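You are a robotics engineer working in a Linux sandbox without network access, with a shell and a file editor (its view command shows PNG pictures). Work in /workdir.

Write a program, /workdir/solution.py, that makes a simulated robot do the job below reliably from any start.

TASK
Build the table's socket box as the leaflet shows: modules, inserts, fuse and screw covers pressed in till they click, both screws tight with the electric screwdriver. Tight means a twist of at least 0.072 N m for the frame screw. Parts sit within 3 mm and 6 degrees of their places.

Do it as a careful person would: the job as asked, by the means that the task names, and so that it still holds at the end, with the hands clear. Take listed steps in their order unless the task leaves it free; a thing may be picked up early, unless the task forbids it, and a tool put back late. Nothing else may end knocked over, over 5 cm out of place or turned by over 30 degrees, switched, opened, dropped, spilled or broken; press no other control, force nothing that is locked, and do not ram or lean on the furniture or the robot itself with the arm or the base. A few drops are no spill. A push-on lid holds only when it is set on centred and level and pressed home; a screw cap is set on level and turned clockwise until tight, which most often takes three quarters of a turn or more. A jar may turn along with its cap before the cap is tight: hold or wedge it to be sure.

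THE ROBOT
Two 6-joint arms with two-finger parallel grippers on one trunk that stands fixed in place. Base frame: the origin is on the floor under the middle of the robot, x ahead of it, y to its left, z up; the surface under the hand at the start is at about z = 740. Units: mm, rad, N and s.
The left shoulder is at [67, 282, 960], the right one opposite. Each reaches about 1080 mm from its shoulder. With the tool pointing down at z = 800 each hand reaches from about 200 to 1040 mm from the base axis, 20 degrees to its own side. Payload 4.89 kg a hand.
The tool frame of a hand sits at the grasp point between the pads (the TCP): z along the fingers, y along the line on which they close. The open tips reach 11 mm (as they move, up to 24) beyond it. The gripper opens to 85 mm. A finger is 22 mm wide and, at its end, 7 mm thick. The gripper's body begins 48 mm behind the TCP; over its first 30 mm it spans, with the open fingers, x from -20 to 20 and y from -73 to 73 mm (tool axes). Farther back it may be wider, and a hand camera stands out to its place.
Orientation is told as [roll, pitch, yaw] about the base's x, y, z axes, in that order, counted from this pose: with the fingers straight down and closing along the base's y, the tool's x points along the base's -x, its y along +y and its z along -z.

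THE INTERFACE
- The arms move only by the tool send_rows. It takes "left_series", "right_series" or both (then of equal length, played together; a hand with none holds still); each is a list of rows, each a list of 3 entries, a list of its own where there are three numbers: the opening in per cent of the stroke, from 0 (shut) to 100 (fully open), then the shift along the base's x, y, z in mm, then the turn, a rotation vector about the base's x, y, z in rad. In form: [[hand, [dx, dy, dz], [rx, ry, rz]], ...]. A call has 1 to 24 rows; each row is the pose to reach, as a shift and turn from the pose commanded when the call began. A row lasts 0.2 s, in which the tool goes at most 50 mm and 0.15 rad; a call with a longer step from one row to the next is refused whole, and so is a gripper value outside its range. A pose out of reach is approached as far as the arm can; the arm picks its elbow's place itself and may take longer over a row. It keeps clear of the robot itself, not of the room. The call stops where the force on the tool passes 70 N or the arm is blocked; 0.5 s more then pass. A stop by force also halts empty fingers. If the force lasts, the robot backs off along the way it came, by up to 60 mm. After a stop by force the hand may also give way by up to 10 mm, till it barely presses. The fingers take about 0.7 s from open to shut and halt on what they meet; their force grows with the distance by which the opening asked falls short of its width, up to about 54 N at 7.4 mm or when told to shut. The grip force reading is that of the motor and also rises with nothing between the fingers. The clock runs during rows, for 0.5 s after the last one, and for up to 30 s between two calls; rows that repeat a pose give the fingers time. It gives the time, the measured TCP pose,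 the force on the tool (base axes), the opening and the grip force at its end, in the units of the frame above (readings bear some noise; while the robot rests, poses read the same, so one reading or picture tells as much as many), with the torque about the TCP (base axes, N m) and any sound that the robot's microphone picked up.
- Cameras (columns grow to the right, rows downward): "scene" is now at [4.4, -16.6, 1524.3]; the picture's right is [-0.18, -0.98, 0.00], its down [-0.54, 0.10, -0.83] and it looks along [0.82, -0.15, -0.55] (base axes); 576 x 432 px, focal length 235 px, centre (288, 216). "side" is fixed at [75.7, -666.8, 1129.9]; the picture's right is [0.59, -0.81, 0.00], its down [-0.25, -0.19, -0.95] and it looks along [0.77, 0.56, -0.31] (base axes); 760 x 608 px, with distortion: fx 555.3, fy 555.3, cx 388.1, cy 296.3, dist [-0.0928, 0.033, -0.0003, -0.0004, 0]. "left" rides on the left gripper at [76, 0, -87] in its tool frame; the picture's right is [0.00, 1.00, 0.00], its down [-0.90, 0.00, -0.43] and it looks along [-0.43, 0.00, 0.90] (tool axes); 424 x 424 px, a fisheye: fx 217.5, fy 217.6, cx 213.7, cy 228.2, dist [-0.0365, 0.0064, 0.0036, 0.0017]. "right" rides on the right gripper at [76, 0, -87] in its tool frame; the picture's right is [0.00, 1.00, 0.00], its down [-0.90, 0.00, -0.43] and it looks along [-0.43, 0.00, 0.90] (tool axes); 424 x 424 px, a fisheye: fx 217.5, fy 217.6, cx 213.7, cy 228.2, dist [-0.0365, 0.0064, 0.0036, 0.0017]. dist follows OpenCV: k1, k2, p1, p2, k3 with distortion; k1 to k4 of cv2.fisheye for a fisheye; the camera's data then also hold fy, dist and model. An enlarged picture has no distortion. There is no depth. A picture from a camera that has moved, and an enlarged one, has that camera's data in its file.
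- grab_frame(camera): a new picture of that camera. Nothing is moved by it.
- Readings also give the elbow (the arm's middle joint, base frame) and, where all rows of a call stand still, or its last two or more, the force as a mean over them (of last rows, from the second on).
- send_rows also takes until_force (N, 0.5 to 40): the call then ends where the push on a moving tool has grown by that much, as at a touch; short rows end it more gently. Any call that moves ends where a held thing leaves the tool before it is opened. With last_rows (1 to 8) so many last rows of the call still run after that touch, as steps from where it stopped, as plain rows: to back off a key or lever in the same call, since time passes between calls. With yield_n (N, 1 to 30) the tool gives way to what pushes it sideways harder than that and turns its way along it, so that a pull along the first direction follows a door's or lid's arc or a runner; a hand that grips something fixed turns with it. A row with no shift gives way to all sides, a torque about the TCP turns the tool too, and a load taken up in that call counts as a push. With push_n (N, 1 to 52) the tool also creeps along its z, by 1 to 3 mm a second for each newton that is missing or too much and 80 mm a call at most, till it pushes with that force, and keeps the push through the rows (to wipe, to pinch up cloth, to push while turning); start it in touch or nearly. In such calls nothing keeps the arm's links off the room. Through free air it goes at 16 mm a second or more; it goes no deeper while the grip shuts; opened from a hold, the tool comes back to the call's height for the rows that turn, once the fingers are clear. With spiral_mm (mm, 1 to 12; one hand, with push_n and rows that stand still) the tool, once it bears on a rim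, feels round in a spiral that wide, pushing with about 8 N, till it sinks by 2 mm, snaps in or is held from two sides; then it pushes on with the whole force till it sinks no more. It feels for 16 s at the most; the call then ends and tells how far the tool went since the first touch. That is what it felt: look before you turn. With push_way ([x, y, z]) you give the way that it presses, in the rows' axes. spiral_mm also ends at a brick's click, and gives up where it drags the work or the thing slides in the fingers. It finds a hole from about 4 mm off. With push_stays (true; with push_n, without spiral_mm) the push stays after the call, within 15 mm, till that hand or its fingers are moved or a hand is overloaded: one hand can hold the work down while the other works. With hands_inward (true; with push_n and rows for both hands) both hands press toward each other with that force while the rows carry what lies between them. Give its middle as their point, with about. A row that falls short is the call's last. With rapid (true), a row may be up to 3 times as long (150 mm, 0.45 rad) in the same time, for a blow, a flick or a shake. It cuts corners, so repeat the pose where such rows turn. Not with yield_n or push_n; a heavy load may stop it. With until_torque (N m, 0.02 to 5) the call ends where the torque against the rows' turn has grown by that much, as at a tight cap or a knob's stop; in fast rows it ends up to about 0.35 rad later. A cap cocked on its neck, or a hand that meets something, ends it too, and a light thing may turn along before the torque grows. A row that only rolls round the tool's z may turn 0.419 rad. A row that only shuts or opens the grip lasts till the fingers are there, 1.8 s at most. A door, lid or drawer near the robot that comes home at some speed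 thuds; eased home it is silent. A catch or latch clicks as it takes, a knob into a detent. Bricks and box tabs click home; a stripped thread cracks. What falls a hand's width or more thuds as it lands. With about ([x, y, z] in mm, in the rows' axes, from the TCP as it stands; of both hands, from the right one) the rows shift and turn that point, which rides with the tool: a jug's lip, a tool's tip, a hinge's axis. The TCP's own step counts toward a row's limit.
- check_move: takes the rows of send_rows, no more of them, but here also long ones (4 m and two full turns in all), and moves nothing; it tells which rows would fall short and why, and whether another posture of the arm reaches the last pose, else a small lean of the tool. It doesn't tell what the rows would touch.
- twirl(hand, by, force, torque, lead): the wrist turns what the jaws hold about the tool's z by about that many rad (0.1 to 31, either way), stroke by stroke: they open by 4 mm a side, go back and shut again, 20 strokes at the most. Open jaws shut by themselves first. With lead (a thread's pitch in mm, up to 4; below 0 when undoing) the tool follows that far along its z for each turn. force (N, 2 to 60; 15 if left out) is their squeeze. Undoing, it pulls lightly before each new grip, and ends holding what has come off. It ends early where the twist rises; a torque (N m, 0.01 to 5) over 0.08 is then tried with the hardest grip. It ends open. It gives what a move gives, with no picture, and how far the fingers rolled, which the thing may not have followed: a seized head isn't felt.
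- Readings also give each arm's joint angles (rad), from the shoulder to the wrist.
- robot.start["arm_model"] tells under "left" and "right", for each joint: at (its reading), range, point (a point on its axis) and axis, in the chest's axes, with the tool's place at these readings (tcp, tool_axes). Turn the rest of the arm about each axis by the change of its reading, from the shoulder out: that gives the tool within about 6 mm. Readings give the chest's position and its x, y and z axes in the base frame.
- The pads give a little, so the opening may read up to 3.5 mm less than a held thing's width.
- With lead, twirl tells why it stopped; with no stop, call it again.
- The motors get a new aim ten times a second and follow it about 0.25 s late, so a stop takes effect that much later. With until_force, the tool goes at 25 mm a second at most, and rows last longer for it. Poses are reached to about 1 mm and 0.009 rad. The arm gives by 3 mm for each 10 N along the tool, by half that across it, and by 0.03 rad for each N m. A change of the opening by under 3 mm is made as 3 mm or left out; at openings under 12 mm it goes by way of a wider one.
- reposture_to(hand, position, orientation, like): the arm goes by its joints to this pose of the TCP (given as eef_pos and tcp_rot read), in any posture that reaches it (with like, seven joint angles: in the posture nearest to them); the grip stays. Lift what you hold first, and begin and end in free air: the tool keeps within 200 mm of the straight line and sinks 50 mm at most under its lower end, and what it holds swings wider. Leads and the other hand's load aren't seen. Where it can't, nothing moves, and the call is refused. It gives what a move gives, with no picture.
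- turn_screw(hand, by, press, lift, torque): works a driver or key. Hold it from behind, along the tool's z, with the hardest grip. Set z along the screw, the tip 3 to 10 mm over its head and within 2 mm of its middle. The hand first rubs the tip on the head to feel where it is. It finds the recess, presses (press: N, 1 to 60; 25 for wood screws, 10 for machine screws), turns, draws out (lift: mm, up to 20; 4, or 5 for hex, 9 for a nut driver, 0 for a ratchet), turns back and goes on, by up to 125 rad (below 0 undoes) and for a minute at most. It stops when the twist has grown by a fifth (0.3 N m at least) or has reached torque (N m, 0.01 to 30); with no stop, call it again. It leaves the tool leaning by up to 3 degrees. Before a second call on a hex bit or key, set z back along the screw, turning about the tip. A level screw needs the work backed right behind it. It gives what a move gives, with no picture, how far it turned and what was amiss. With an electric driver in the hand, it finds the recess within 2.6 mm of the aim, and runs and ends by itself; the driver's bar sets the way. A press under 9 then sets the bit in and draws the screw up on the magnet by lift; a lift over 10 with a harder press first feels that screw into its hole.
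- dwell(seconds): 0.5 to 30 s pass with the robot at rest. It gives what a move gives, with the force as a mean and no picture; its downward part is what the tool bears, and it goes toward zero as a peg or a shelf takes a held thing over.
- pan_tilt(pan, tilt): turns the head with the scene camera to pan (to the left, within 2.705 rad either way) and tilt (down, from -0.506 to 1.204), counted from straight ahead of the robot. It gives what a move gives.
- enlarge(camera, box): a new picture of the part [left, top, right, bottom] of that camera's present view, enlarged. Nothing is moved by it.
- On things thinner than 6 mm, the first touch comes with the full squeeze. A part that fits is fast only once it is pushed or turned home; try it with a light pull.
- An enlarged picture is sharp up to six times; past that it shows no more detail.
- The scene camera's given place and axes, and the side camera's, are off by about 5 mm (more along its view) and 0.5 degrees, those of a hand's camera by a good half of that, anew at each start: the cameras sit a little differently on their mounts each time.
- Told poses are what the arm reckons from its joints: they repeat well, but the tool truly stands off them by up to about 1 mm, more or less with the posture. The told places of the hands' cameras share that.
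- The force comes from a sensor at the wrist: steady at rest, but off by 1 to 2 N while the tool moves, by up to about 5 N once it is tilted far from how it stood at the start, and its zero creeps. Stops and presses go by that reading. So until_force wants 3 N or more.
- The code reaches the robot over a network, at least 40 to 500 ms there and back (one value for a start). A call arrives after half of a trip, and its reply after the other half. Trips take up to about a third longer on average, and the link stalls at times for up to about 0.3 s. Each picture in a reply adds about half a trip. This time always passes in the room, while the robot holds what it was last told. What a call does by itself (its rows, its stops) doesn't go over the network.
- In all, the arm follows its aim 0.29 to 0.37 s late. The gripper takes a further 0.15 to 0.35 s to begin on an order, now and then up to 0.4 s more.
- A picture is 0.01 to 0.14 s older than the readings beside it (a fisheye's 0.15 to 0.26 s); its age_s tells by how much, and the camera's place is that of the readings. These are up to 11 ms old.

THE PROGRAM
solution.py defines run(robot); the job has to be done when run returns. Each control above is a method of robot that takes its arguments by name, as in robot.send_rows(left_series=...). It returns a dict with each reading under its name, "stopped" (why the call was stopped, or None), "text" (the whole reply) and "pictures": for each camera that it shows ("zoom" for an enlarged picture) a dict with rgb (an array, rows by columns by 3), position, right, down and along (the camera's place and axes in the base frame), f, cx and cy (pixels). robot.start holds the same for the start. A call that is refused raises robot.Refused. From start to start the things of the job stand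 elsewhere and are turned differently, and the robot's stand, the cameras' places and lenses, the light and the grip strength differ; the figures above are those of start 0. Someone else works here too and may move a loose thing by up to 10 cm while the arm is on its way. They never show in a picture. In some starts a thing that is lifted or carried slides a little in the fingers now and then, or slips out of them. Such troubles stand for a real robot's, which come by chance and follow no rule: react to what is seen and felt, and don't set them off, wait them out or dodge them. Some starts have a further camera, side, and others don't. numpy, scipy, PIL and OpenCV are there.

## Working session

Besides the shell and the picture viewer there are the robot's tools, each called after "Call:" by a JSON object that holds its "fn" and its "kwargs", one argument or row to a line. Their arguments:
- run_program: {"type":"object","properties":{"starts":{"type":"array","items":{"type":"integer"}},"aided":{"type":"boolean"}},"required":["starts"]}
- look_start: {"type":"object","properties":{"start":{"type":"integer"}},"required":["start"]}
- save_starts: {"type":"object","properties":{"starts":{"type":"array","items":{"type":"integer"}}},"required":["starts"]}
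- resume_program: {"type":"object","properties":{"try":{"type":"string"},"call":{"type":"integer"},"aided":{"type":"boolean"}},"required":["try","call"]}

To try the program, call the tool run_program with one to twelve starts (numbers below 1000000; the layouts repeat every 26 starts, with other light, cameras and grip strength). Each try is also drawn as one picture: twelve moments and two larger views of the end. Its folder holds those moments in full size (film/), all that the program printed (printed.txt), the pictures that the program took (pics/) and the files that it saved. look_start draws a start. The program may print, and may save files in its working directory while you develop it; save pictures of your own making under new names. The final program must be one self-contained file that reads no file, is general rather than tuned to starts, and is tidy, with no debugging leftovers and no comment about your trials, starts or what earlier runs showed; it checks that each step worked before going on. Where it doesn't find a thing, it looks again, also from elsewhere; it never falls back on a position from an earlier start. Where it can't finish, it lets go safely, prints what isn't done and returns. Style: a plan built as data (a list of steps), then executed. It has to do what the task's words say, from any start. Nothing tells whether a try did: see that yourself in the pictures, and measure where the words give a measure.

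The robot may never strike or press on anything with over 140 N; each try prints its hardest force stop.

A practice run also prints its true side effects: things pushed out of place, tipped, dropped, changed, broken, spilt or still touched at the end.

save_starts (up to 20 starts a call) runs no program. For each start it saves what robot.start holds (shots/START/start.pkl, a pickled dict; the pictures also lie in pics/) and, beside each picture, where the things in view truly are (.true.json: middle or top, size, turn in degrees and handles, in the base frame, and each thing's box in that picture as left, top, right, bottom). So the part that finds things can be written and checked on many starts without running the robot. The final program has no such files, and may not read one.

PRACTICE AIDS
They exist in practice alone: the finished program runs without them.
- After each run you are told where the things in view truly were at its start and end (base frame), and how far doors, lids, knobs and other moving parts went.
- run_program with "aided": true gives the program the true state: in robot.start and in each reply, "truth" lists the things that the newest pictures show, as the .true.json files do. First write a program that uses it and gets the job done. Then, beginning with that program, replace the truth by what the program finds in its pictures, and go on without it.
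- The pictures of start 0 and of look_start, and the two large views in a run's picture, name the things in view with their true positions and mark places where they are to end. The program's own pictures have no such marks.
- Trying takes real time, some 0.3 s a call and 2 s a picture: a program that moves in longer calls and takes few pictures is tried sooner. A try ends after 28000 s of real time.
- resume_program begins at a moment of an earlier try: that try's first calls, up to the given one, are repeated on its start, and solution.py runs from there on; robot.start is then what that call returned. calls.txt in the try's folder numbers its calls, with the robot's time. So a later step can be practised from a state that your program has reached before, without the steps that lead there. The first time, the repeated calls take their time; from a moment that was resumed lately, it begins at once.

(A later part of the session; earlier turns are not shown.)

```bash
cd /workdir && wc -l src/* && cat src/70_skills.py
```

```text
    71 src/05_dev.py
    93 src/10_geometry.py
   244 src/20_robot.py
   213 src/30_shapes.py
   295 src/35_parts.py
   499 src/40_vision.py
   101 src/50_motion.py
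   286 src/55_bench.py
   249 src/60_grasp.py
   542 src/70_skills.py
    81 src/80_plan.py
  2674 total


# ----------------------------------------------------------------------------
# Handling: taking things, setting them down and lining them up
# ----------------------------------------------------------------------------

HOVER = 6.0     # how high a part waits over its place while the camera lines it up


def highest(boxes):
    return boxes.corners()[..., 2].max()


def grips(opening, width):
    """Whether the fingers have shut on something of this width."""
    return abs(opening + 0.3 - width) < 1.2 + 0.02 * width


def photos_of(arm, thing, point, radius):
    """Pictures of a thing at the hand: of what lies round this point of it, or if it is large, of all that shows."""
    if thing.kind.shape.size < 100:
        return [arm.photo(point_of(thing.place, point), radius)]
    return [arm.photo(point_of(arm.tool, (x, 0, 25)), 70) for x in (0, 85)]


def take(bench, thing, move):
    """Takes the thing in the planned grasp and lifts it clear."""
    arm, grasp, shape = bench.arms[move.side], move.grasp, thing.kind.shape
    thing.put(move.source, thing.base)
    tool = thing.place @ grasp.tools
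    thing.tried.append(tool)
    hover = highest(bench.whole(thing).boxes.moved(thing.place)) + HOVER - balls_floor(tool, grasp_balls(grasp.widths))
    bench.spread(arm, grasp.widths + SPARE)
    bench.travel(arm, shifted(tool, hover * Z))
    bench.confirm(thing, photos_of(arm, thing, shape.middle, shape.size / 2 + 8))
    tool = thing.place @ grasp.tools
    arm.reach(shifted(tool, hover * Z))
    floor = balls_floor(tool, hand_balls(grasp.widths + SPARE)) - TABLE
    met = arm.touch(hover + (floor + 6) * (floor < 5), force=4)
    note(f"  take: touched {met and round(met + floor - tool[2, 3], 1)} floor {floor:.1f} force {arm.force.round(0)}", 2)
    if floor < 5 and met and abs(met + floor - tool[2, 3]) < 2:     # so near the table, its touch tells the height best
        thing.put(shifted(thing.place, (met + floor - tool[2, 3]) * Z))
        arm.reach(thing.place @ grasp.tools)
    elif met or floor < 5:
        thing.upset = True
        raise Trouble(f"the fingers did not get down to the {thing.name}")
    width = arm.grip(0)
    note(f"  take: width {width:.1f} force {arm.force.round(0)} seat {(inverse(arm.tool) @ thing.place - inverse(grasp.tools))[:3, 3].round(1)}", 2)
    if not (grips(width, grasp.widths) or move.rough and width > 2):
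        thing.upset = True
        arm.grip(grasp.widths + SPARE)
        raise Trouble(f"the fingers missed the {thing.name}")
    lift = 10 + (thing.kind.sink if thing.base else 0)
    thing.base, thing.seat, thing.lodged, thing.ground, arm.held = arm, inverse(grasp.tools), False, TABLE, thing
    arm.rise(lift, 5)


def see_held(bench, arm, pictures):
    """Finds how the held thing sits between the fingers, in which it may have slid."""
    thing = arm.held
    shape, views, before = bench.whole(thing), [View(picture, bench.boxes(thing)) for picture in pictures], thing.place
    place, support = locate_held(shape, before, views)
    note(f"  #{shot(f'held {thing.name} {support:.2f}', views[-1], shape, before, place)} held {support:.2f} {((place - before)[:3, 3] @ arm.tool[:3, :3]).round(1)} {np.degrees(turn_vector(place[:3, :3] @ before[:3, :3].T) @ arm.tool[:3, 1]):.1f} {true_of(arm, thing, place)}", 1 + (support > thing.kind.seen + 0.1 and gap(place, before)[0] < 1.5))
    if support < thing.kind.seen - 0.15:
        raise Trouble(f"the {thing.name} does not show between the fingers")
    thing.put(place, arm)


def let_go(bench, arm, base=None):
    thing, balls = arm.held, grasp_balls(round(arm.opening))
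    thing.put(thing.place, base)
    arm.held = None
    arm.grip(arm.opening + SPARE)
    arm.rise(highest(bench.whole(thing).boxes.moved(thing.place)) + 2 * HOVER - balls_floor(arm.tool, balls))


def set_down(bench, arm, target):
    """Stands the held thing on the table."""
    thing, over, shape = arm.held, shifted(target, 10 * Z), arm.held.kind.shape
    bench.travel(arm, over @ inverse(thing.seat))
    with suppress(Trouble):
        see_held(bench, arm, photos_of(arm, thing, shape.middle, shape.size / 2 + 10))
    arm.reach(over @ inverse(thing.seat), 5)
    touched = arm.feel(balls_floor(arm.tool, hand_balls(round(arm.opening))) - TABLE + 6, 1.2)
    note(f"  set down {touched} {thing.place[2, 3] - target[2, 3]:.1f}", 2)
    if not touched:
        raise Trouble(f"the {thing.name} did not come down on the table")
    let_go(bench, arm)
    thing.put(thing.kind.rested(thing.place))


def shove(bench, thing):
    """Pushes a thing that lies too near others into the open, with shut fingers; False if no hand gets behind it."""
    boxes, balls, body = bench.boxes(thing), hand_balls(0), thing.kind.shape.boxes.moved(thing.place).points(8)
    middle, slack, best = body.mean(0), 3 + 3 * thing.upset, (np.inf, None)
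    for way in heading(np.radians(np.arange(0, 360, 15))):
        path = np.arange(0, 200, 10)[:, None] * way
        passing = boxes.distance(body + path[:, None]).min(1)
        path = path[np.minimum.accumulate(passing) > min(passing[0], 3) - 1.5]
        room = (np.minimum(boxes.distance(middle + path + 20 * Z), bench.top.inland(middle + path))
                - 20 * remoteness(thing, shifted(thing.place, path)))
        steps = np.argmax(room - 0.15 * path @ way - 999 * (path @ way < 15))
        axes = leanings()[np.abs(np.sin(2 * np.arccos((leanings()[:, :, 1] @ way).clip(-1, 1)))) < 0.1]
        hands = balls[:, :3] @ axes.swapaxes(1, 2)
        floors = (hands[..., 2] - balls[:, 3]).min(1)
        low = hands[..., 2] - balls[:, 3] - floors[:, None] < body[:, 2].max() - TABLE
        back = np.where(low, hands @ way + balls[:, 3], -99).max(1) + ((middle - body) @ way).max() + slack
        aside = np.cross(way, Z)
        tools = pose(middle * (1, 1, 0) + (TABLE + 1.5 - floors)[:, None] * Z - back[:, None] * way
                     - (tip_length(0) * axes[:, :, 2] @ aside)[:, None] * aside, axes)
        for side in SIDES if steps > 1 else ():
            costs = pose_costs(side, shifted(tools, path[:steps + 1, None]), balls, boxes).max(0)
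            costs += (0.15 * path[steps] @ way - room[steps]) / 20
            best = min(best, (costs.min(), (side, tools[costs.argmin()], path[steps])), key=lambda pair: pair[0])
    if best[1] is None:
        return False
    side, tool, shift = best[1]
    note(f"shove {thing.name} {side} {shift.round(0)} cost {best[0]:.2f}")
    arm, hover = bench.arms[side], body[:, 2].max() - TABLE + HOVER
    bench.spread(arm, 0)
    bench.travel(arm, shifted(tool, hover * Z))
    if arm.touch(hover + 8, force=4) is None or arm.tool[2, 3] > tool[2, 3] + 1:
        raise Trouble(f"the fingers did not get down beside the {thing.name}")
    arm.rise(1)
    arm.line(shifted(arm.aim, shift + slack * unit(shift)), 5, until_force=10)
    thing.put(shifted(thing.place, (arm.tool - tool)[:3, 3] * (1, 1, 0) - slack * unit(shift)))
    thing.upset, thing.last = True, None
    arm.reach(shifted(arm.aim, -3 * unit(shift)))
    arm.rise(hover + HOVER)
    return True


def unprop(bench, frame):
    """Lets down a frame that leans on the housing: the finger tips in a mains socket draw that away from it."""
    housing, socket = bench["housing"], bench["mains 2"]
    way = np.sign((housing.place - frame.place)[:3, 3] @ housing.place[:3, 1]) * housing.place[:3, 1]
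    arm, tool = finger_on(bench, socket, socket.kind.tops[0] + 2 * Z)
    bench.spread(arm, 0)
    bench.travel(arm, shifted(tool, 25 * Z))
    if not arm.feel(25):
        arm.line(shifted(arm.aim, 55 * way), 4, until_force=15)
        arm.reach(shifted(arm.aim, -6 * way))
    arm.rise(40)
    frame.lose()
    housing.lose()
    bench.survey()


def fetch(bench, thing, seat, base=None):
    """Gets the thing into a hand that can bring it to this seat on the base, or on the table.

    Gives that arm, and the seat as it is best turned for it.
    """
    if isinstance(thing.base, Arm):
        return thing.base, seat
    for attempt in range(6):
        known, goal = thing.base is not None or bench.inspect(thing), seat if base is None else base.place @ seat
        halt = thing.upset and attempt == 0 and (thing.lodged or thing.place[2, 2] < 0.9)     # for a look in the open
        move = (known and (plan_move(bench, thing, goal, 0, halt) or plan_move(bench, thing, goal, FALL))
                or (known or thing.ground > TABLE) and plan_tow(bench, thing))
        if not move:
            if thing.name == "frame" and thing.lodged:
                unprop(bench, thing)
            elif not shove(bench, thing):
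                make_room(bench, thing)
            continue
        note(f"{thing.name}: {describe(move)}")
        arm = bench.arms[move.side]
        take(bench, thing, move)
        if move.arrives:
            return arm, seat @ inverse(goal) @ move.target
        set_down(bench, arm, move.target)
        thing.upset |= move.rough
    raise Trouble(f"the {thing.name} can't be brought to its place")


def relocate(bench, thing, limit=900, kept=Boxes()):
    """Sets the thing down in a roomy place within this stretch, clear of what is kept; False if that can't be done.

    Small things make way for a large one.
    """
    shape, ways = thing.kind.shape, laid_along(thing, thing.kind.rests[:1], np.arange(-2, 3) * 0.1)
    small = [other for other in bench.movable() if other.kind.shape.size < 100 < shape.size]
    places, room = free_places(bench.top, thing.kind, ways, bench.boxes(thing, *small) + kept)
    crowding = [shape.boxes.distance(point_of(inverse(places), other.place[:3, 3])) < other.kind.shape.size / 2 + 15
                for other in small]
    spare = limit - stretch_for(thing, places)
    one_sided = (thing.name == "housing") & (np.abs(places[..., 1, 3]) > 150)      # both arms work on it
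    unfit = (room < 10) | (spare < 15) | one_sided
    costs = (np.maximum(70 - spare, 0) + 2 * np.maximum(35 - room, 0) + np.where(unfit, np.inf, 0)
             + 40 * sum(crowding) + 0.3 * np.linalg.norm((places - thing.place)[..., :3, 3], axis=-1))
    best = np.unravel_index(costs.argmin(), costs.shape)
    note(f"relocate {thing.name} {stretch_for(thing, thing.place):.0f} > {stretch_for(thing, places[best]):.0f} at {places[best][:2, 3]} cost {costs.min():.0f} {[other.name for other, where in zip(small, crowding) if where[best]]}")
    possible = np.isfinite(costs[best]) and all(relocate(bench, other, kept=shape.boxes.moved(places[best]))
                                                for other, where in zip(small, crowding) if where[best])
    if not (possible and plan_move(bench, thing, places[best])):
        return False
    set_down(bench, *fetch(bench, thing, places[best]))
    return True


def make_room(bench, thing):
    """Takes away the nearest thing that keeps the hands from this one."""
    body = thing.kind.shape.boxes.moved(thing.place)
    distances = {other: other.kind.shape.boxes.moved(other.place).distance(body.points()).min()
                 for other in bench.movable() if other is not thing}
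    near = [other for other in sorted(distances, key=distances.get) if distances[other] < 50]
    if not any(relocate(bench, other, kept=body.grown(40)) for other in near):
        thing.upset = True
        raise Trouble(f"no hand gets at the {thing.name}")


def bring_near(bench, thing, limit):
    """Stands the thing upright where no arm has to stretch farther than the limit for it, unless it stands so."""
    if not bench.inspect(thing) or stretch_for(thing, thing.place) > limit or thing.place[2, 2] < 0.9:
        relocate(bench, thing, limit)
        if not bench.inspect(thing) or thing.place[2, 2] < 0.9:
            raise Trouble(f"the {thing.name} does not stand upright")


def choose_place(bench, housing):
    bring_near(bench, housing, 965)


def line_up(bench, arm, base, seat):
    """Holds the thing at this seat on the base, by what the hand's camera shows of both."""
    thing, root, shape = arm.held, base.root, arm.held.kind.shape
    bench.travel(arm, base.place @ seat @ inverse(thing.seat))
    for _ in range(4):
        pictures = photos_of(arm, thing, -thing.kind.height(UPRIGHT) * Z, shape.size / 2 + 22)
        see_held(bench, arm, pictures)
        if np.mean(View(pictures[0], bench.boxes(thing)).tells(shape, thing.place) or 1) < thing.kind.told:
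            thing.upset = True
            raise Trouble(f"the {thing.name} is held the wrong way round")
        bench.confirm(root, pictures, 4.0)
        if base is not root:
            sights = [(View(pictures[0], bench.boxes(base)), bench.whole(base))]
            place, _ = fit(sights, base.place, firmness(Z, 0.3, 0.5 / base.kind.shape.size, 0.05, 0.001), (5, 3, 2))
            note(f"  base {_:.2f} {(place - base.place)[:3, 3].round(1)}", 2)
            base.put(place, base.base)
        distance, angle = gap(base.place @ seat, thing.place)
        note(f"  line up {(base.place @ seat - thing.place)[:3, 3].round(2)} {angle:.3f}", 2)
        arm.reach(base.place @ seat @ inverse(thing.seat))
        if distance < 1.5 and angle < 0.02:
            return


def aim_bit(bench, arm, base, seat):
    """Holds the driver at this seat on the base. Its body hides the bit from the hand's camera,
    so a touch beside the place tells the bit's height, and the head's camera the rest."""
    driver, root, ground, target = arm.held, base.root, base.base or base, base.place @ seat
    aside = math.copysign(13, (inverse(ground.place) @ target)[0, 3]) * ground.place[:3, 0]
    bench.travel(arm, shifted(target, aside + HOVER * Z) @ inverse(driver.seat))
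    if arm.touch(35) is None:
        raise Trouble(f"the bit does not meet the {ground.name}")
    error = highest(ground.kind.shape.boxes) - (inverse(ground.place) @ driver.place)[2, 3]
    note(f"  bit height {error:.1f}")
    driver.put(shifted(driver.place, error * Z), arm)
    arm.reach(shifted(target, aside) @ inverse(driver.seat))
    arm.reach(target @ inverse(driver.seat))
    picture = bench.head.photo(target[:3, 3] + 20 * Z, arm)
    view = View(picture, bench.boxes(root))
    place, score = locate(bench.whole(root), root.place, [view], 24, 0.02, lift=0.1)
    note(f"  #{shot(f'head {root.name} {score:.2f}', view, bench.whole(root), root.place, place)} head {root.name} {score:.2f} {(place - root.place)[:3, 3].round(1)}", 1 + (score > 0.6))
    picture.place = shifted(picture.place, (target - place @ inverse(root.place) @ target)[:3, 3])
    place, support = locate(driver.kind.shape, driver.place, [View(picture)], 10, 0, lift=0.1)
    note(f"  #{shot(f'head driver {support:.2f}', View(picture), driver.kind.shape, driver.place, place)} head driver {support:.2f} {(place - driver.place)[:3, 3].round(1)} {(1000 * turn_vector(place[:3, :3] @ driver.place[:3, :3].T)).round(0)}", 1)
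    if min(score, support) > 0.5:       # else the arm is in the view, and the bit has to feel its way
        driver.put(shifted(driver.place, (place - driver.place)[:3, 3]), arm)
        arm.reach(target @ inverse(driver.seat))


def find_hole(bench, arm, stand, seat):
    """Dips the driver's bit into the hole in its stand, trying spot after spot round this seat."""
    aim_bit(bench, arm, stand, seat)
    start = arm.aim
    for nudge in sorted(grid([X, Y], 10, 5), key=lambda nudge: np.linalg.norm(nudge * (1, 1.3, 0))):
        arm.reach(shifted(start, nudge))
        met = arm.touch(HOVER + 4)
        note(f"  hole {nudge[:2]} {met and round(start[2, 3] - HOVER - met, 1)}")
        if met is None or met < start[2, 3] - HOVER - 2.5:
            return
    raise Trouble("the bit does not find the hole in its stand")


# ----------------------------------------------------------------------------
# Assembling: putting parts in, pressing them home and driving the screws
# ----------------------------------------------------------------------------

def put_in(bench, thing, base, seat):
    """Puts the thing into its place on the base, as far as it goes lightly."""
    kind = thing.kind
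    if thing.base is base and not thing.lodged:
        return
    thing.upset |= thing.lodged
    arm, seat = fetch(bench, thing, shifted(seat, (kind.sink - kind.guided) * Z), base)
    seat = shifted(seat, (kind.guided - kind.sink) * Z)
    (find_hole if thing.name == "driver" else line_up)(bench, arm, base, shifted(seat, (kind.sink + HOVER) * Z))

    def sunk():
        return kind.sink - (inverse(base.place @ seat) @ thing.place)[2, 3]

    depths = np.arange(1, kind.sink - sunk() + 2, 0.5)
    way_in = shifted(arm.tool, -depths[:, None] * Z)
    room = clearance(arm.side, way_in, grasp_balls(round(arm.opening)), bench.boxes(thing))
    deepest = sunk() + depths[np.argmax(np.append(room, 0) < 1) - 1]
    arm.heard = ""
    arm.feel(deepest - sunk())
    note(f"  in: touched {bool(arm.stopped)} sunk {sunk():.1f} of {deepest:.1f} force {arm.force.round(0)} {arm.heard}")
    if kind.springs and sunk() < 0:     # of so shallow a hole, the rim is better felt than seen
        base.root.put(shifted(base.root.place, min(-sunk(), 2.5) * Z))
    for feeling in ({}, {"spiral_mm": 3}, {"spiral_mm": 6}):
        before = -np.inf
        while before + 1 < sunk() < kind.sure + 1 and "snap" not in arm.heard:
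            before = sunk()
            was = arm.tool  # dev
            arm.push(8, **feeling)
            note(f"  push {feeling.get('spiral_mm', 0)}: sunk {sunk():.1f} moved {(arm.tool - was)[:3, 3].round(1)} {(arm.stopped or '')[30:60]} {arm.heard}")
    entered = kind.sure < sunk() < kind.sink + 6
    if kind.springs:
        for force in itertools.takewhile(lambda _: "snap" not in arm.heard, (20, 30, 40)):
            arm.push(force)
            note(f"  push hard {force}: sunk {sunk():.1f} {arm.force} {arm.heard}")
        arm.push(3)     # takes the load off again
    thing.clicked = "snap" in arm.heard
    if not (entered or thing.clicked):
        raise Trouble(f"the {thing.name} does not go in")
    standing = shifted(seat, (kind.sink - sunk()) * Z)
    base.root.put(shifted(base.root.place, (thing.place - base.place @ standing)[:3, 3] * (1, 1, 0)))
    let_go(bench, arm, base)
    thing.seat = standing if kind.tops else seat


def finger_on(bench, thing, point):
    """An arm and its pose for pressing with the finger tips on this point of the thing."""
    balls, axes = hand_balls(thing.kind.pressing), thing.place[:3, :3] @ leanings()
    tips = balls[:28, :3] @ axes.swapaxes(1, 2)
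    low = tips[..., 2] < tips[..., 2].min(1, keepdims=True) + 0.5
    touch = (tips * low[..., None]).sum(1) / low.sum(1)[:, None] - 1.5 * Z
    tools = pose(point_of(thing.place, point) - touch, axes)
    square = np.abs(leanings()[:, :2, 1]).max(1) > 0.99
    costs = {arm: pose_costs(side, shifted(tools, 2.5 * Z), balls, bench.boxes(), 2) + np.where(square, 0, np.inf)
             + 0.1 * arm.parked + 0.05 * np.abs(Posture(side, tools).roll - Posture(side, arm.aim).roll)
             for side, arm in bench.arms.items()}
    arm = min(costs, key=lambda arm: costs[arm].min())
    if not np.isfinite(costs[arm].min()):
        raise Trouble(f"no finger gets to the {thing.name}")
    return arm, tools[costs[arm].argmin()]


def press(bench, thing, seat):
    """Presses the thing home with the finger tips, ever harder, till it clicks or is down."""
    kind, standing = thing.kind, thing.seat[2, 3] - seat[2, 3]
    home = shifted(thing.seat, -standing * Z)
    for point in kind.tops:
        thing.seat = home
        arm, tool = finger_on(bench, thing, point)
        thing.seat = shifted(home, standing * Z)
        over = highest(kind.shape.boxes) - point[2] + kind.sink + HOVER
        bench.spread(arm, kind.pressing)
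        bench.travel(arm, shifted(tool, over * Z))
        arm.heard = ""
        touched = arm.feel(over + 6)
        height, force = arm.tool[2, 3] - tool[2, 3], 0  # dev
        first = height  # dev
        height = arm.tool[2, 3] - tool[2, 3]
        for force in (20, 30, 40, 52) if touched and height < max(standing, 0) + 4 else ():
            arm.push(force)
            height = arm.tool[2, 3] - tool[2, 3]
            thing.clicked |= "snap" in arm.heard
            if height < 1.5 and (thing.clicked or not kind.clicks):
                break
        note(f"  press {arm.side} lean {np.degrees(np.arccos(min(1, -tool[2, 2]))):.0f}: first {first:.1f}, at {touched and force} N {height:.1f} {arm.force.round(0)} {arm.heard}")
        arm.reach(shifted(tool, over * Z))
        if not touched:
            thing.lose()
            raise Trouble(f"the {thing.name} is not in its place")
        if height > 2.2 or kind.clicks and not thing.clicked:
            thing.seat = shifted(home, height / len(kind.tops) * Z)
            thing.lodged, thing.upset = height > kind.sink / 2, False
            raise Trouble(f"the {thing.name} does not go home")
    thing.seat = home


def fit_in(bench, thing, base, seat):
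    put_in(bench, thing, base, seat)
    press(bench, thing, seat)


def nip(bench, insert):
    """Takes an insert that lies loose in a pocket by its top edge, with the finger tips on the carrier's face.

    Gives the arm, and how far the insert stood out of the pocket.
    """
    carrier, options = insert.base, []
    spot, rim = insert.seat[:3, 3] * (1, 1, 0), carrier.kind.tops[0]
    for side, hold, sign in itertools.product(SIDES, insert.kind.holds[:2], (1, -1)):
        seat = pose(spot + rim + tip_length(hold.width) * Z, tool_axes(sign * hold.closing, -Z))
        tool = shifted(carrier.place @ seat, 3 * Z)
        cost = pose_costs(side, tool[None], grasp_balls(hold.width), bench.boxes(insert))[0]
        options.append((cost + 0.2 * hold.closing[0] + 0.2 * bench.arms[side].parked, side, hold.width, seat))
    cost, side, width, seat = min(options, key=lambda option: option[0])
    if not np.isfinite(cost):
        raise Trouble(f"no hand gets at the {insert.name}")
    arm, over = bench.arms[side], max(insert.seat[2, 3] + insert.kind.tops[0][2] - rim[2], CATCH) + HOVER
    bench.spread(arm, 0)
    bench.travel(arm, shifted(carrier.place @ seat, over * Z))
    insert.seat = pose(spot + rim + CATCH * Z - insert.kind.tops[0], insert.seat[:3, :3])
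    bench.confirm(carrier, photos_of(arm, carrier, rim, 40))
    for _ in range(3):
        levels = []
        for opening in (0, width + 5):
            arm.reach(shifted(carrier.place @ seat, over * Z))
            arm.grip(opening)
            levels.append((arm.touch(over + 5, 1.0) or np.nan) - tip_length(arm.opening))
        height, over = levels[0] - levels[1], CATCH + HOVER
        note(f"  nip {side} w{width} stands {height:.2f} face {levels[1] - point_of(carrier.place, rim)[2]:.1f}")
        if not height > 1.5:
            insert.lose()
            raise Trouble(f"the {insert.name} is not in the {carrier.name}")
        if grips(arm.grip(0), width):
            insert.put(arm.tool @ inverse(seat) @ shifted(insert.seat, (height - CATCH) * Z), arm)
            arm.held = insert
            if arm.line(shifted(arm.aim, (insert.kind.sink + HOVER) * Z), 4) and grips(arm.opening, width):
                return arm, height
            insert.base, insert.seat, arm.held = carrier, pose(spot + rim + CATCH * Z - insert.kind.tops[0]), None
            arm.grip(width + 5)
    raise Trouble(f"the {insert.name} does not come out of the {carrier.name}")


def find_left_pocket(bench, carrier):
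    """Tells the carrier's pockets apart, which look alike: an insert comes to rest higher in its own, on the catch."""
    insert = bench[LEFT_INSERTS[carrier.name]]
    if insert.base is not carrier:
        bring_near(bench, carrier, 905)
    put_in(bench, insert, carrier, pose((-POCKET_X, 0, 12)))
    arm, height = nip(bench, insert)
    carrier.put(carrier.place @ carrier.kind.alike()[int(height < CATCH)])
    carrier.keyed = 0.2 < abs(height - CATCH) < 1.5
    set_down(bench, arm, nearest_stop(bench, arm))
    if not carrier.keyed:
        raise Trouble(f"the pockets of the {carrier.name} can't be told apart")


def fit_carrier(bench, carrier, base, seat):
    if not carrier.keyed:
        find_left_pocket(bench, carrier)
    fit_in(bench, carrier, base, seat)


def driver_over(screw):
    """The driver's poses over the screw's head, at every heading."""
    return pose(point_of(screw.place, (SCREW_TOP + HOVER) * Z)) @ screw.kind.alike()


def take_driver(bench, driver):
    """Takes the driver from its stand, in a grasp with which the arm gets to both screws."""
    grasps, boxes = grasps_of(driver.kind), bench.boxes(driver)
    stages = [driver.place[None], shifted(driver.place, driver.kind.sink * Z)[None]]
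    stages += [driver_over(bench[name]) for name in ("screw 1", "screw 2")]
    costs = {side: 4 * grasps.costs + repeats(driver, driver.place @ grasps.tools)
             + sum(grasp_costs(side, places, grasps, boxes).min(0) for places in stages) for side in SIDES}
    side = min(costs, key=lambda side: costs[side].min())
    if not np.isfinite(costs[side].min()):
        raise Trouble("no arm gets both to the driver and to the screws")
    move = Move(side, grasps[costs[side].argmin()], driver.place, driver.place, True, costs[side].min())
    note(f"driver: {describe(move)}")
    take(bench, driver, move)


def draw_out(arm, free_force, free_torque):
    """Lifts the bit out of a screw. The twist that is left clamps it, so the hand yields to that and pulls lightly."""
    lowest = arm.tool[2, 3]
    for k in range(30):
        pull, twist = (free_force - arm.force)[2], (arm.torque - free_torque)[2]
        note(f"    draw {arm.tool[2, 3] - lowest:.1f} pull {pull:.1f} twist {twist:.2f}", 2)
        if arm.tool[2, 3] > lowest + RECESS and pull < 2.5:
            return
        lift, spin = np.clip(0.45 * (4.5 + k / 10 - pull), -1, 5), np.clip(0.025 * twist, -0.008, 0.008)
        arm.line(twisted(arm.aim, np.concatenate([lift * Z, spin * Z]), arm.aim[:3, 3]))
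    raise Trouble("the bit sticks in the screw")


def tighten(bench, screw, base, seat):
    """Presses the driver's bit into the screw. That starts the motor, and its clutch clicks once the screw is tight."""
    driver = bench["driver"]
    put_in(bench, screw, base, shifted(seat, THREAD * Z))       # in case that it has fallen out
    if not isinstance(driver.base, Arm):
        take_driver(bench, driver)
    arm, places = driver.base, driver_over(screw)
    tools = places @ inverse(driver.seat)
    costs = (pose_costs(arm.side, tools, grasp_balls(round(arm.opening)), bench.boxes(driver))
             + 0.1 * np.abs(Posture(arm.side, tools).roll - Posture(arm.side, arm.aim).roll))
    hover = inverse(screw.place) @ places[costs.argmin()]
    aim_bit(bench, arm, screw, hover)
    spots = grid([X, Y], 10, 0.5)       # where the recess may be; the head's camera tells least about the way ahead
    odds = prior = np.exp(-((spots / (4, 2.5, 1)) ** 2).sum(1) / 2) + 0.005
    for _ in range(14):
        nudge = max(spots, key=lambda spot: odds @ (np.linalg.norm(spots - spot, axis=1) < 2.05))
        over = shifted(screw.place @ hover, nudge)
        arm.reach(over @ inverse(driver.seat))
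        arm.heard, free = "", (arm.force, arm.torque)
        arm.touch(HOVER + 13, 0.8)
        offset = driver.place[:3, 3] - point_of(screw.place, SCREW_TOP * Z)
        away, depth = np.linalg.norm((spots - offset)[:, :2], axis=1), -offset[2]
        for _ in range(5 if 1 < depth < 7.3 else 0):
            arm.push(12, rows=8)
            if "click" in arm.heard:
                break
        height = driver.place[2, 3] - point_of(base.place @ seat, (SCREW_TOP - RECESS) * Z)[2]
        note(f"  tighten nudge {nudge[:2]} at {offset[:2].round(1)} depth {depth:.1f} height {height:.1f} {arm.heard} {arm.force}")
        odds = odds * np.where(away > 4.3 if depth > 3.5 else (away > 1.8) & (away < 6), 1, 0.04)
        if depth < -1.2:        # the driver has slid down between the fingers
            driver.put(shifted(driver.place, depth * Z), arm)
            odds = prior
        draw_out(arm, *free)
        arm.reach(over @ inverse(driver.seat))
        if "click" in arm.heard and abs(height) < 2.5:
            screw.seat = shifted(screw.seat, (seat - screw.seat)[2, 3] * Z)
            return
        if depth > 11:
            screw.lose()
            raise Trouble(f"the {screw.name} is not in its hole")
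    raise Trouble(f"the {screw.name} does not tighten")


def empty_hand(bench, arm):
    """Lifts the hand out of a trouble, and puts down what it still holds."""
    for rank in range(4):
        thing = arm.held
        if thing and arm.grip(0) < min(hold.width for hold in thing.kind.holds) / 2:
            arm.held = None
            thing.lose()
        with suppress(Trouble):
            arm.rise(30 if arm.tool[2, 3] < TABLE + 150 else 0)
            if arm.held is bench["driver"]:
                put_in(bench, arm.held, bench["stand"], DRIVER_SEAT)
            elif arm.held:
                set_down(bench, arm, nearest_stop(bench, arm, rank))
        if not arm.held:
            return
    raise Trouble(f"the {arm.held.name} can't be put down")
```

```bash
cd /workdir && cat src/35_parts.py && cat src/80_plan.py
```

```text
# ----------------------------------------------------------------------------
# The parts. Each stands in its own frame as it does in the finished box:
# x to the right as seen from the FRONT label, z up, the origin in its middle
# ----------------------------------------------------------------------------

BAYS = 49.0 * (np.arange(6) - 2.5)
SCREW_X, POCKET_X, FUSE_X, SLOT_X = 155.0, 10.5, 11.0, 173.5
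SCREW_TOP = 9.5     # how high the top of a screw's head is over its middle
THREAD = 4.2        # how far a screw goes down as it is tightened
RECESS = 2.8        # how deep the driver's bit goes into its head
CATCH = 3.55        # a loose insert stands higher than this over its own pocket, and lower over another
# For each insert, a point on the outline of the print on its top
DECALS = {"blue": (3.7, 4.4), "yellow": (3.7, 4.4), "purple": (2.2, 3.0), "green": (2.7, 2.7)}
LEFT_INSERTS = {"grey carrier": "blue insert", "beige carrier": "purple insert"}


def housing_shape():
    end = np.array([(179, -28), (179, -10.5), (173.5, -10.5), (173.5, -15.5), (164.5, -15.5),
                    (164.5, 15.5), (173.5, 15.5), (173.5, 10.5), (179, 10.5), (179, 28)])
    outline = np.vstack([end, -end])
    shape = Shape(2.0).solid((-179, -28, -20), (179, 28, -12))
    for a, b, normal in shape.sides(outline, 20):
        shape.edge(a, b, Z, normal, inset=0.3)
    shape.walls(rectangle(179, 28), -20, 20, None).face(outline, 20, "aluminium")
    for x in BAYS:
        shape.mark(rectangle(23, 23, x), 20, "aluminium", hole=True)
    for x in BAYS[1:] - 24.5:
        shape.solid((x - 1.5, -28, -20), (x + 1.5, 28, 20))
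    for sign in (-1, 1):
        shape.mark(circle(2.7, sign * SCREW_X), 20, hole=True)
        shape.solid((-179, sign * 23, -20), (179, sign * 28, 20))
        shape.solid((sign * 145.5, -28, -20), (sign * 179, 28, 20))
    for x in (-139, -145, -133, -87, -81, -75):
        shape.tell((x, -28, 2.5), -Y, "label").tell((-x, 28, 2.5), Y, "not label")
    return shape


def frame_shape():
    shape = Shape(2.0).prism(rectangle(179, 28), -5.5, 5.5, "black", 0.6)
    window = rectangle(146.5, 23.4)
    shape.mark(window, 5.5, hole=True).rim(window, -5.5, -1, -1)
    for sign in (-1, 1):
        shape.mark(circle(3.25, sign * SCREW_X), 5.5, hole=True)
        shape.solid((-179, sign * 23.4, -5.5), (179, sign * 28, 5.5))
        shape.solid((sign * 146.5, -28, -5.5), (sign * 179, 28, 5.5))
        for x in np.linspace(-140, 140, 40):
            shape.spot((x, sign * 25.6, 5.5), Z, "black")
    return shape


def module_shape(colour):
    shape, top, foot = Shape(2.0), rectangle(22.5, 22.5), rectangle(22.2, 22.2)
    shape.rim(top, 22, rounding=0.3).face(top, 22, colour).walls(top, -6.5, 22, colour, 0.3)
    shape.rim(foot, -22, -1, 1, 1.8).face(foot, -22, colour, -1).walls(foot, -22, -6.5, colour, 1.8)
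    return shape.solid((-22.2, -22.2, -22), (22.2, 22.2, 6)).solid((-22.5, -22.5, -6.5), (22.5, 22.5, 22))


def switch_shape():
    shape = module_shape("black").mark(rectangle(7, 13, -10.3), 25, "red")
    for x, y in rectangle(4, 9, -10.3):
        shape.tell((x, y, 25), Z, "red").tell((-x, y, 22), Z, "not red")
    return shape.mark(circle(6.5, FUSE_X), 22, hole=True).solid((-17.3, -13, 22), (-3.3, 13, 25))


def mains_shape():
    shape = module_shape("white").mark(circle(19.5), 22, "white", hole=True)
    shape.boxes = Boxes.between((-22.2, -22.2, -22), (22.2, 22.2, 6.5))
    for angle in np.arange(4) * math.pi / 2:
        shape.solid((19.5, -22.5, -6.5), (22.5, 22.5, 22), turn(angle * Z))
        shape.solid((19.5, -8, 6.5), (23.5, 8, 22), turn((angle + math.pi / 4) * Z))
        shape.tell(9.5 * heading(angle) + 6.5 * Z, Z, "white" if angle % math.pi else "hole")
    for x, y in circle(19.5)[1::3]:
        shape.tell((x, y, 22), Z, "edge")
    return shape


def charger_shape():
    shape = module_shape("teal")
    for y in (-7.7, 7.7):
        shape.mark(rectangle(8, 3, 0, y), 22, "not teal").tell((y, 0, 22), Z, "teal")
        for x in (-4, 0, 4):
            shape.tell((x, y, 22), Z, "not teal")
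    return shape


def carrier_shape(colour):
    shape = module_shape(colour)
    for x in (-POCKET_X, POCKET_X):
        shape.mark(rectangle(7.95, 8.95, x), 22, "hole", hole=True)
        for point in ((x, 8.95, 22), (x, -8.95, 22), (1.757 * x, 4, 22), (1.757 * x, -4, 22)):
            shape.tell(point, Z, "edge")
    return shape


def tee_shape(colour):
    half = np.array([(-8.5, -15), (-0.5, -15), (-0.5, -10), (8.5, -10)])
    shape = Shape(1.2).prism(np.vstack([half, half[::-1] * (1, -1)]), -13, 13, colour, 1.0)
    return shape.solid((-8.5, -15, -13), (-0.5, 15, 13)).solid((-0.5, -10, -13), (8.5, 10, 13))


def inlet_shape():
    shape = tee_shape("black")
    for z in (2.4, 3.4, 4.4):
        shape.tell((8.5, 0, z), X, "edge").tell((8.5, 0, -z), X, "not edge")
    return shape


def insert_shape(colour):
    shape = Shape(1.2).block(7.5, 8.5, -13, 13, colour, 1.3).blank(rectangle(6, 7), 13)
    for (x, y), corner in zip(rectangle(*DECALS[colour]), rectangle(5.5, 6.3)):
        shape.tell((x, y, 13), Z, "edge").tell((x, y, -13), -Z, "not edge").spot((*corner, 13), Z, colour)
    return shape


def fuse_shape():
    shape = Shape(1.2).turned([(2.7, -12), (4.7, -12), (6, -10.2), (6, 13), (5, 14), (0, 14)], "orange")
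    shape.turned([(0, -14), (1.7, -14), (2.7, -13), (2.7, -12)], "steel")
    for x, y in rectangle(0.8, 0.8):
        shape.tell((x, y, 14), Z, "orange").tell((x, y, -14), -Z, "not orange")
    return shape


def screw_shape():
    profile = [(0, -10), (1.6, -10), (2.4, -9), (2.4, 5.8), (4.5, 5.8), (4.5, 8.5), (3.5, 9.5), (0, 9.5)]
    return Shape(0.8).turned(profile, "steel")


def cover_shape():
    return Shape(0.8).turned([(0, -5), (8, -5), (8, 3.5), (4.8, 4.9), (0, 5.5)], "white")


def finger_shape():
    """The two pads of the open gripper, in the tool frame."""
    shape, tip = Shape(1.0), tip_length(STROKE)
    for sign in (-1, 1):
        inner, strip, outer = (sign * (STROKE / 2 + y) for y in (0.44, 2.03, 7.1))
        root = tip - 37.03
        shape.edge((-PAD_HALF, inner, root), (-PAD_HALF, inner, tip - 7), -X, -sign * Y)
        for y in (strip, outer):
            shape.edge((PAD_HALF, y, root), (PAD_HALF, y, tip - 7), X, X)
        shape.edge((PAD_HALF, strip, root), (PAD_HALF, outer, root), X, X, inset=0.5)
        shape.edge((PAD_HALF, inner, tip), (PAD_HALF, outer, tip), X, Z, 4.03, crease=0, inset=0.8)
    return shape


def leaflet_shape():
    """The lower part of the leaning leaflet; x runs along its foot."""
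    back = turn(-0.44 * X)
    sheet = Shape(8.0).edge((-210, 0, 0), (210, 0, 0), -Y, -Y)
    for x in (-210, 210):
        sheet.edge((x, 0, 0), (x, 0, 100), -Y, -Y)
    for x, z in itertools.product(np.linspace(-200, 200, 25), (6, 20, 35)):
        sheet.spot((x, 0, z), -Y, "white")
    shape = Shape(8.0).add(sheet, pose(axes=back)).solid((-212, 0, 29), (212, 60, 297), back)
    return shape.solid((-212, 2, 0), (212, 200, 4)).solid((-212, 12, 0), (212, 200, 25))


def block_shape():
    shape = Shape(3.0).block(57, 17.5, -7.5, 7.5, "wood")
    for x, radius in ((-41.3, 2.7), (0, 2.7), (41.3, 6.3)):
        shape.mark(circle(radius, x), 7.5, hole=True)
    return shape


def stand_shape():
    return Shape(3.0).block(52.5, 35, -35, 35, "wood", 0.3).mark(circle(5.3), 35, hole=True)


BIT = 112.5      # how far the tip of the driver's bit lies under its body


def driver_shape():
    """The electric screwdriver, from the tip of its bit; the red end of its bar points along -y."""
    shape = Shape(2.0).block(20.9, 20.9, BIT, BIT + 108, "orange", 5.7)
    shape.turned([(3, BIT - 25), (6.3, BIT - 25), (14.4, BIT - 16.5), (14.4, BIT)], "black")
    shape.turned([(3, 7.5), (3, BIT - 25)], "steel").solid((-0.5, -0.5, 0), (0.5, 0.5, 7.5))
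    return shape.add(Shape(1.5).block(4, 10, BIT - 13.7, BIT - 5.3, "red", 0.6), pose([0, -21, 0]))


@dataclass
class Hold:
    """Two faces to grip: how far apart, where (a box between them), and how much of them (mm2)."""
    closing: np.ndarray
    width: float
    low: tuple
    high: tuple
    area: float
    cost: float = 0.0


UPRIGHT, ON_ITS_BACK, ON_ITS_SIDE = np.eye(3), turn(math.pi / 2 * Y), turn(math.pi / 2 * X)
END_FOR_END, SCREW_REST = turn(math.pi * X), turn(math.radians(81) * Y)
ANY_SIDE = (UPRIGHT, ON_ITS_BACK, ON_ITS_SIDE, END_FOR_END, ON_ITS_BACK.T, ON_ITS_SIDE.T)


@dataclass(eq=False)
class Kind:
    """One kind of part."""
    shape: Shape
    symmetry: int = 1           # how many turns about its z leave it the same; 0 if it is round
    holds: tuple = ()
    rests: tuple = (UPRIGHT,)   # the ways in which it may lie: first the usual one, then the steadiest
    sink: float = 0.0           # how far it goes down from the rim of its place till it is home
    guided: float = 0.0         # how far of that the fingers must take it
    sure: float = 0.0           # and how far it must have gone, for it to be in and not on the rim
    springs: bool = False       # whether it may spring off if it is let go before it has clicked
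    tops: tuple = ()            # the points at which it is pressed home
    pressing: float = 0.0       # the opening of the fingers that press it
    clicks: bool = True
    seen: float = 0.5           # the least score of a picture that shows it
    told: float = 0.45          # the least match of its tells when it is the right way round

    def height(self, axes):
        """How high its origin is above the table when it rests with these axes."""
        edges = self.shape.edges
        rounded = edges[:, :3] @ axes[2] - edges[:, 12] * np.linalg.norm(np.cross(edges[:, 3:6], axes[2]), axis=1)
        return -min(rounded.min(), (self.shape.boxes.corners() @ axes[2]).min())

    def rested(self, place, ground=TABLE):
        """The pose nearest to this one in which it lies still on level ground."""
        ups = np.vstack([rest[2] @ self.alike()[:, :3, :3] for rest in self.rests]) @ place[:3, :3].T
        up = ups[ups[:, 2].argmax()]
        axes = turn(unit(np.cross(up, Z)) * math.acos(min(up[2], 1))) @ place[:3, :3]
        return pose([*place[:2, 3], ground + self.height(axes)], axes)

    def laid(self, place, rests, ground):
        """Poses in which it lies at this spot, in these ways; the first is nearest to the one given."""
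        place, middle = self.rested(place, ground), point_of(place, self.shape.middle)
        others = [self.rested(pose(middle - rest @ self.shape.middle, rest), ground) for rest in rests
                  if (self.alike()[:, :3, :3] @ rest[2] @ place[2, :3]).max() < 0.98]
        return [place, *others]

    def swing(self, place):
        """By how much its heading may have been mistaken."""
        if self.symmetry == 0 and abs(place[2, 2]) > 0.9:
            return 0.0
        return math.pi if self.shape.size < 150 else 16 / self.shape.size

    def alike(self):
        """The turns that leave it the same."""
        count = self.symmetry or 24
        return pose(axes=turn(np.arange(count)[:, None] * math.tau / count * Z))


def module(shape, symmetry=2, top=22.0, pressing=0.0):
    holds = (Hold(Y, 45, (-22, 0, -6), (22, 0, 22), 280), Hold(X, 45, (0, -22, -6), (0, 22, 22), 280),
             Hold(Y, 44, (-20, 0, -20), (20, 0, 6), 280, 0.2), Hold(X, 44, (0, -20, -20), (0, 20, 6), 280, 0.2))
    return Kind(shape, symmetry, holds, ANY_SIDE[:8 - 2 * symmetry],
                sink=32, guided=16, sure=9, tops=(top * Z,), pressing=pressing)


def tee(shape):
    holds = (Hold(X, 17, (0, -9, -12), (0, 9, 12), 170), Hold(Y, 30, (-8, 0, -12), (-1, 0, 12), 80, 0.1),
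             Hold(Y, 20, (1, 0, -12), (8, 0, 12), 80, 0.2), Hold(Z, 26, (-8, -9, 0), (8, 9, 0), 170, 0.1))
    rests = (UPRIGHT, ON_ITS_BACK.T, ON_ITS_BACK, ON_ITS_SIDE, ON_ITS_SIDE @ turn(-0.507 * Z))
    if shape.tells:     # without them, it is the same either way up
        rests += tuple(rest @ END_FOR_END for rest in (UPRIGHT, *rests[3:]))
    return Kind(shape, 1, holds, rests, sink=26, guided=10, sure=8, tops=(13 * Z,), clicks=False)


def insert(colour):
    holds = (Hold(Y, 17, (-7, 0, -12), (7, 0, 12), 130), Hold(X, 15, (0, -8, -12), (0, 8, 12), 140),
             Hold(Z, 26, (-7, -8, 0), (7, 8, 0), 150))
    return Kind(insert_shape(colour), 2, holds, (ON_ITS_BACK, UPRIGHT, ON_ITS_SIDE, END_FOR_END),
                sink=23, guided=9, sure=7.5, tops=(13 * Z,), told=0.12)


KINDS = {
    "leaflet": Kind(leaflet_shape()),
    "stand": Kind(stand_shape(), 2),
    "block": Kind(block_shape()),
    "driver": Kind(driver_shape(), 1, (Hold(X, 42, (0, -15, BIT + 62), (0, 15, BIT + 102), 600),),
                   sink=65.5, guided=65.5, sure=58),
    "housing": Kind(housing_shape(), 1,
                    (Hold(Y, 56, (-11, 0, -18), (11, 0, 20), 550), Hold(X, 3, (0, -12, -5), (0, 12, 20), 300, 0.5))),
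    "frame": Kind(frame_shape(), 2, (Hold(Y, 56, (44, 0, -5), (66, 0, 5), 200),
                                     *(Hold(Y, 4.6, (44, y, -5), (66, y, 5), 200) for y in (-25.7, 25.7))),
                  sink=12, guided=12, sure=9, tops=((-168, 0, 5.5), (168, 0, 5.5)), clicks=False),
    "switch": module(switch_shape(), 1, pressing=32),
    "mains": module(mains_shape(), top=6.5),
    "charger": module(charger_shape()),
    "grey carrier": module(carrier_shape("grey")),
    "beige carrier": module(carrier_shape("beige")),
    "inlet": tee(inlet_shape()),
    "grommet": tee(tee_shape("red")),
    "fuse": Kind(fuse_shape(), 0, (Hold(Y, 12, (0, 0, -10), (0, 0, 13), 11),), (ON_ITS_BACK, END_FOR_END),
                 sink=22, guided=8, sure=4.8, tops=(14 * Z,)),
    "cover": Kind(cover_shape(), 0, (Hold(Y, 16, (-1, 0, -4), (1, 0, 3), 18),), (UPRIGHT, ON_ITS_BACK, END_FOR_END),
                  sink=3.7, guided=3.7, sure=0.7, springs=True, tops=(5.5 * Z,)),
    "screw": Kind(screw_shape(), 0, (Hold(Y, 9, (-1.5, 0, 5.5), (1.5, 0, 8.5), 16),), (SCREW_REST, END_FOR_END),
                  sink=11.6, guided=4, sure=3, seen=0.4),
    **{f"{colour} insert": insert(colour) for colour in DECALS},
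}


# ----------------------------------------------------------------------------
# The plan
# ----------------------------------------------------------------------------

@dataclass
class Step:
    """One step of the job: a skill, the thing that it works on, and where on which other thing that belongs."""
    skill: callable
    thing: str
    base: str = None
    seat: np.ndarray = None

    def __str__(self):
        return f"{self.skill.__name__.replace('_', ' ')} the {self.thing}"

    def perform(self, bench):
        self.skill(bench, bench[self.thing], *([bench[self.base], self.seat] if self.base else []))


PLAN = [
    Step(choose_place, "housing"),
    Step(fit_in, "inlet", "housing", pose((-SLOT_X, 0, 7), turn(math.pi * Z))),
    Step(fit_in, "grommet", "housing", pose((SLOT_X, 0, 7))),
    Step(fit_in, "switch", "housing", pose((BAYS[0], 0, 10))),
    Step(fit_in, "mains 1", "housing", pose((BAYS[1], 0, 10))),
    Step(fit_in, "mains 2", "housing", pose((BAYS[2], 0, 10))),
    Step(fit_in, "charger", "housing", pose((BAYS[3], 0, 10))),
    Step(fit_carrier, "grey carrier", "housing", pose((BAYS[4], 0, 10))),
    Step(fit_carrier, "beige carrier", "housing", pose((BAYS[5], 0, 10))),
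    Step(fit_in, "fuse", "switch", pose((FUSE_X, 0, 14))),
    Step(fit_in, "blue insert", "grey carrier", pose((-POCKET_X, 0, 12))),
    Step(fit_in, "yellow insert", "grey carrier", pose((POCKET_X, 0, 12))),
    Step(fit_in, "purple insert", "beige carrier", pose((-POCKET_X, 0, 12))),
    Step(fit_in, "green insert", "beige carrier", pose((POCKET_X, 0, 12))),
    Step(fit_in, "frame", "housing", pose((0, 0, 25.5))),
    Step(put_in, "screw 1", "frame", pose((-SCREW_X, 0, THREAD - 0.3))),
    Step(put_in, "screw 2", "frame", pose((SCREW_X, 0, THREAD - 0.3))),
    Step(tighten, "screw 1", "frame", pose((-SCREW_X, 0, -0.3))),
    Step(tighten, "screw 2", "frame", pose((SCREW_X, 0, -0.3))),
    Step(put_in, "driver", "stand", DRIVER_SEAT),
    Step(fit_in, "cover 1", "frame", pose((-SCREW_X, 0, 10.5))),
    Step(fit_in, "cover 2", "frame", pose((SCREW_X, 0, 10.5))),
]
OFFSETS = (0, 0, 60, -60, 30, -30)     # from how far aside the table is looked over, at each attempt


def carry_out(bench, step):
    """Does the step; after a trouble, with emptied hands and a new look at the table, it tries again."""
    for attempt, offset in enumerate(OFFSETS):
        try:
            if attempt or bench.top is None:
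                for arm in bench.arms.values():
                    empty_hand(bench, arm)
                bench.survey(offset)
            step.perform(bench)
            return True
        except (Trouble, ValueError) as trouble:        # the latter where a search leaves nothing to choose from
            print(f"{step}: {trouble}")
    return False


def withdraw(bench, arm):
    """Takes the hand away, empty. What can't be put in a proper place is lowered till it bears, and let go there."""
    with suppress(Trouble):
        empty_hand(bench, arm)
    with suppress(Trouble):
        if arm.held:
            arm.feel(arm.tool[2, 3] - TABLE, 3)
            let_go(bench, arm)
        bench.park(arm)


def run(robot):
    bench, steps = Bench(robot), list(PLAN)
    while steps and carry_out(bench, steps[0]):
        steps.pop(0)
    for arm in bench.arms.values():
        withdraw(bench, arm)
    print("Not done: " + "; ".join(map(str, steps)) if steps else "The socket box is built.")
```

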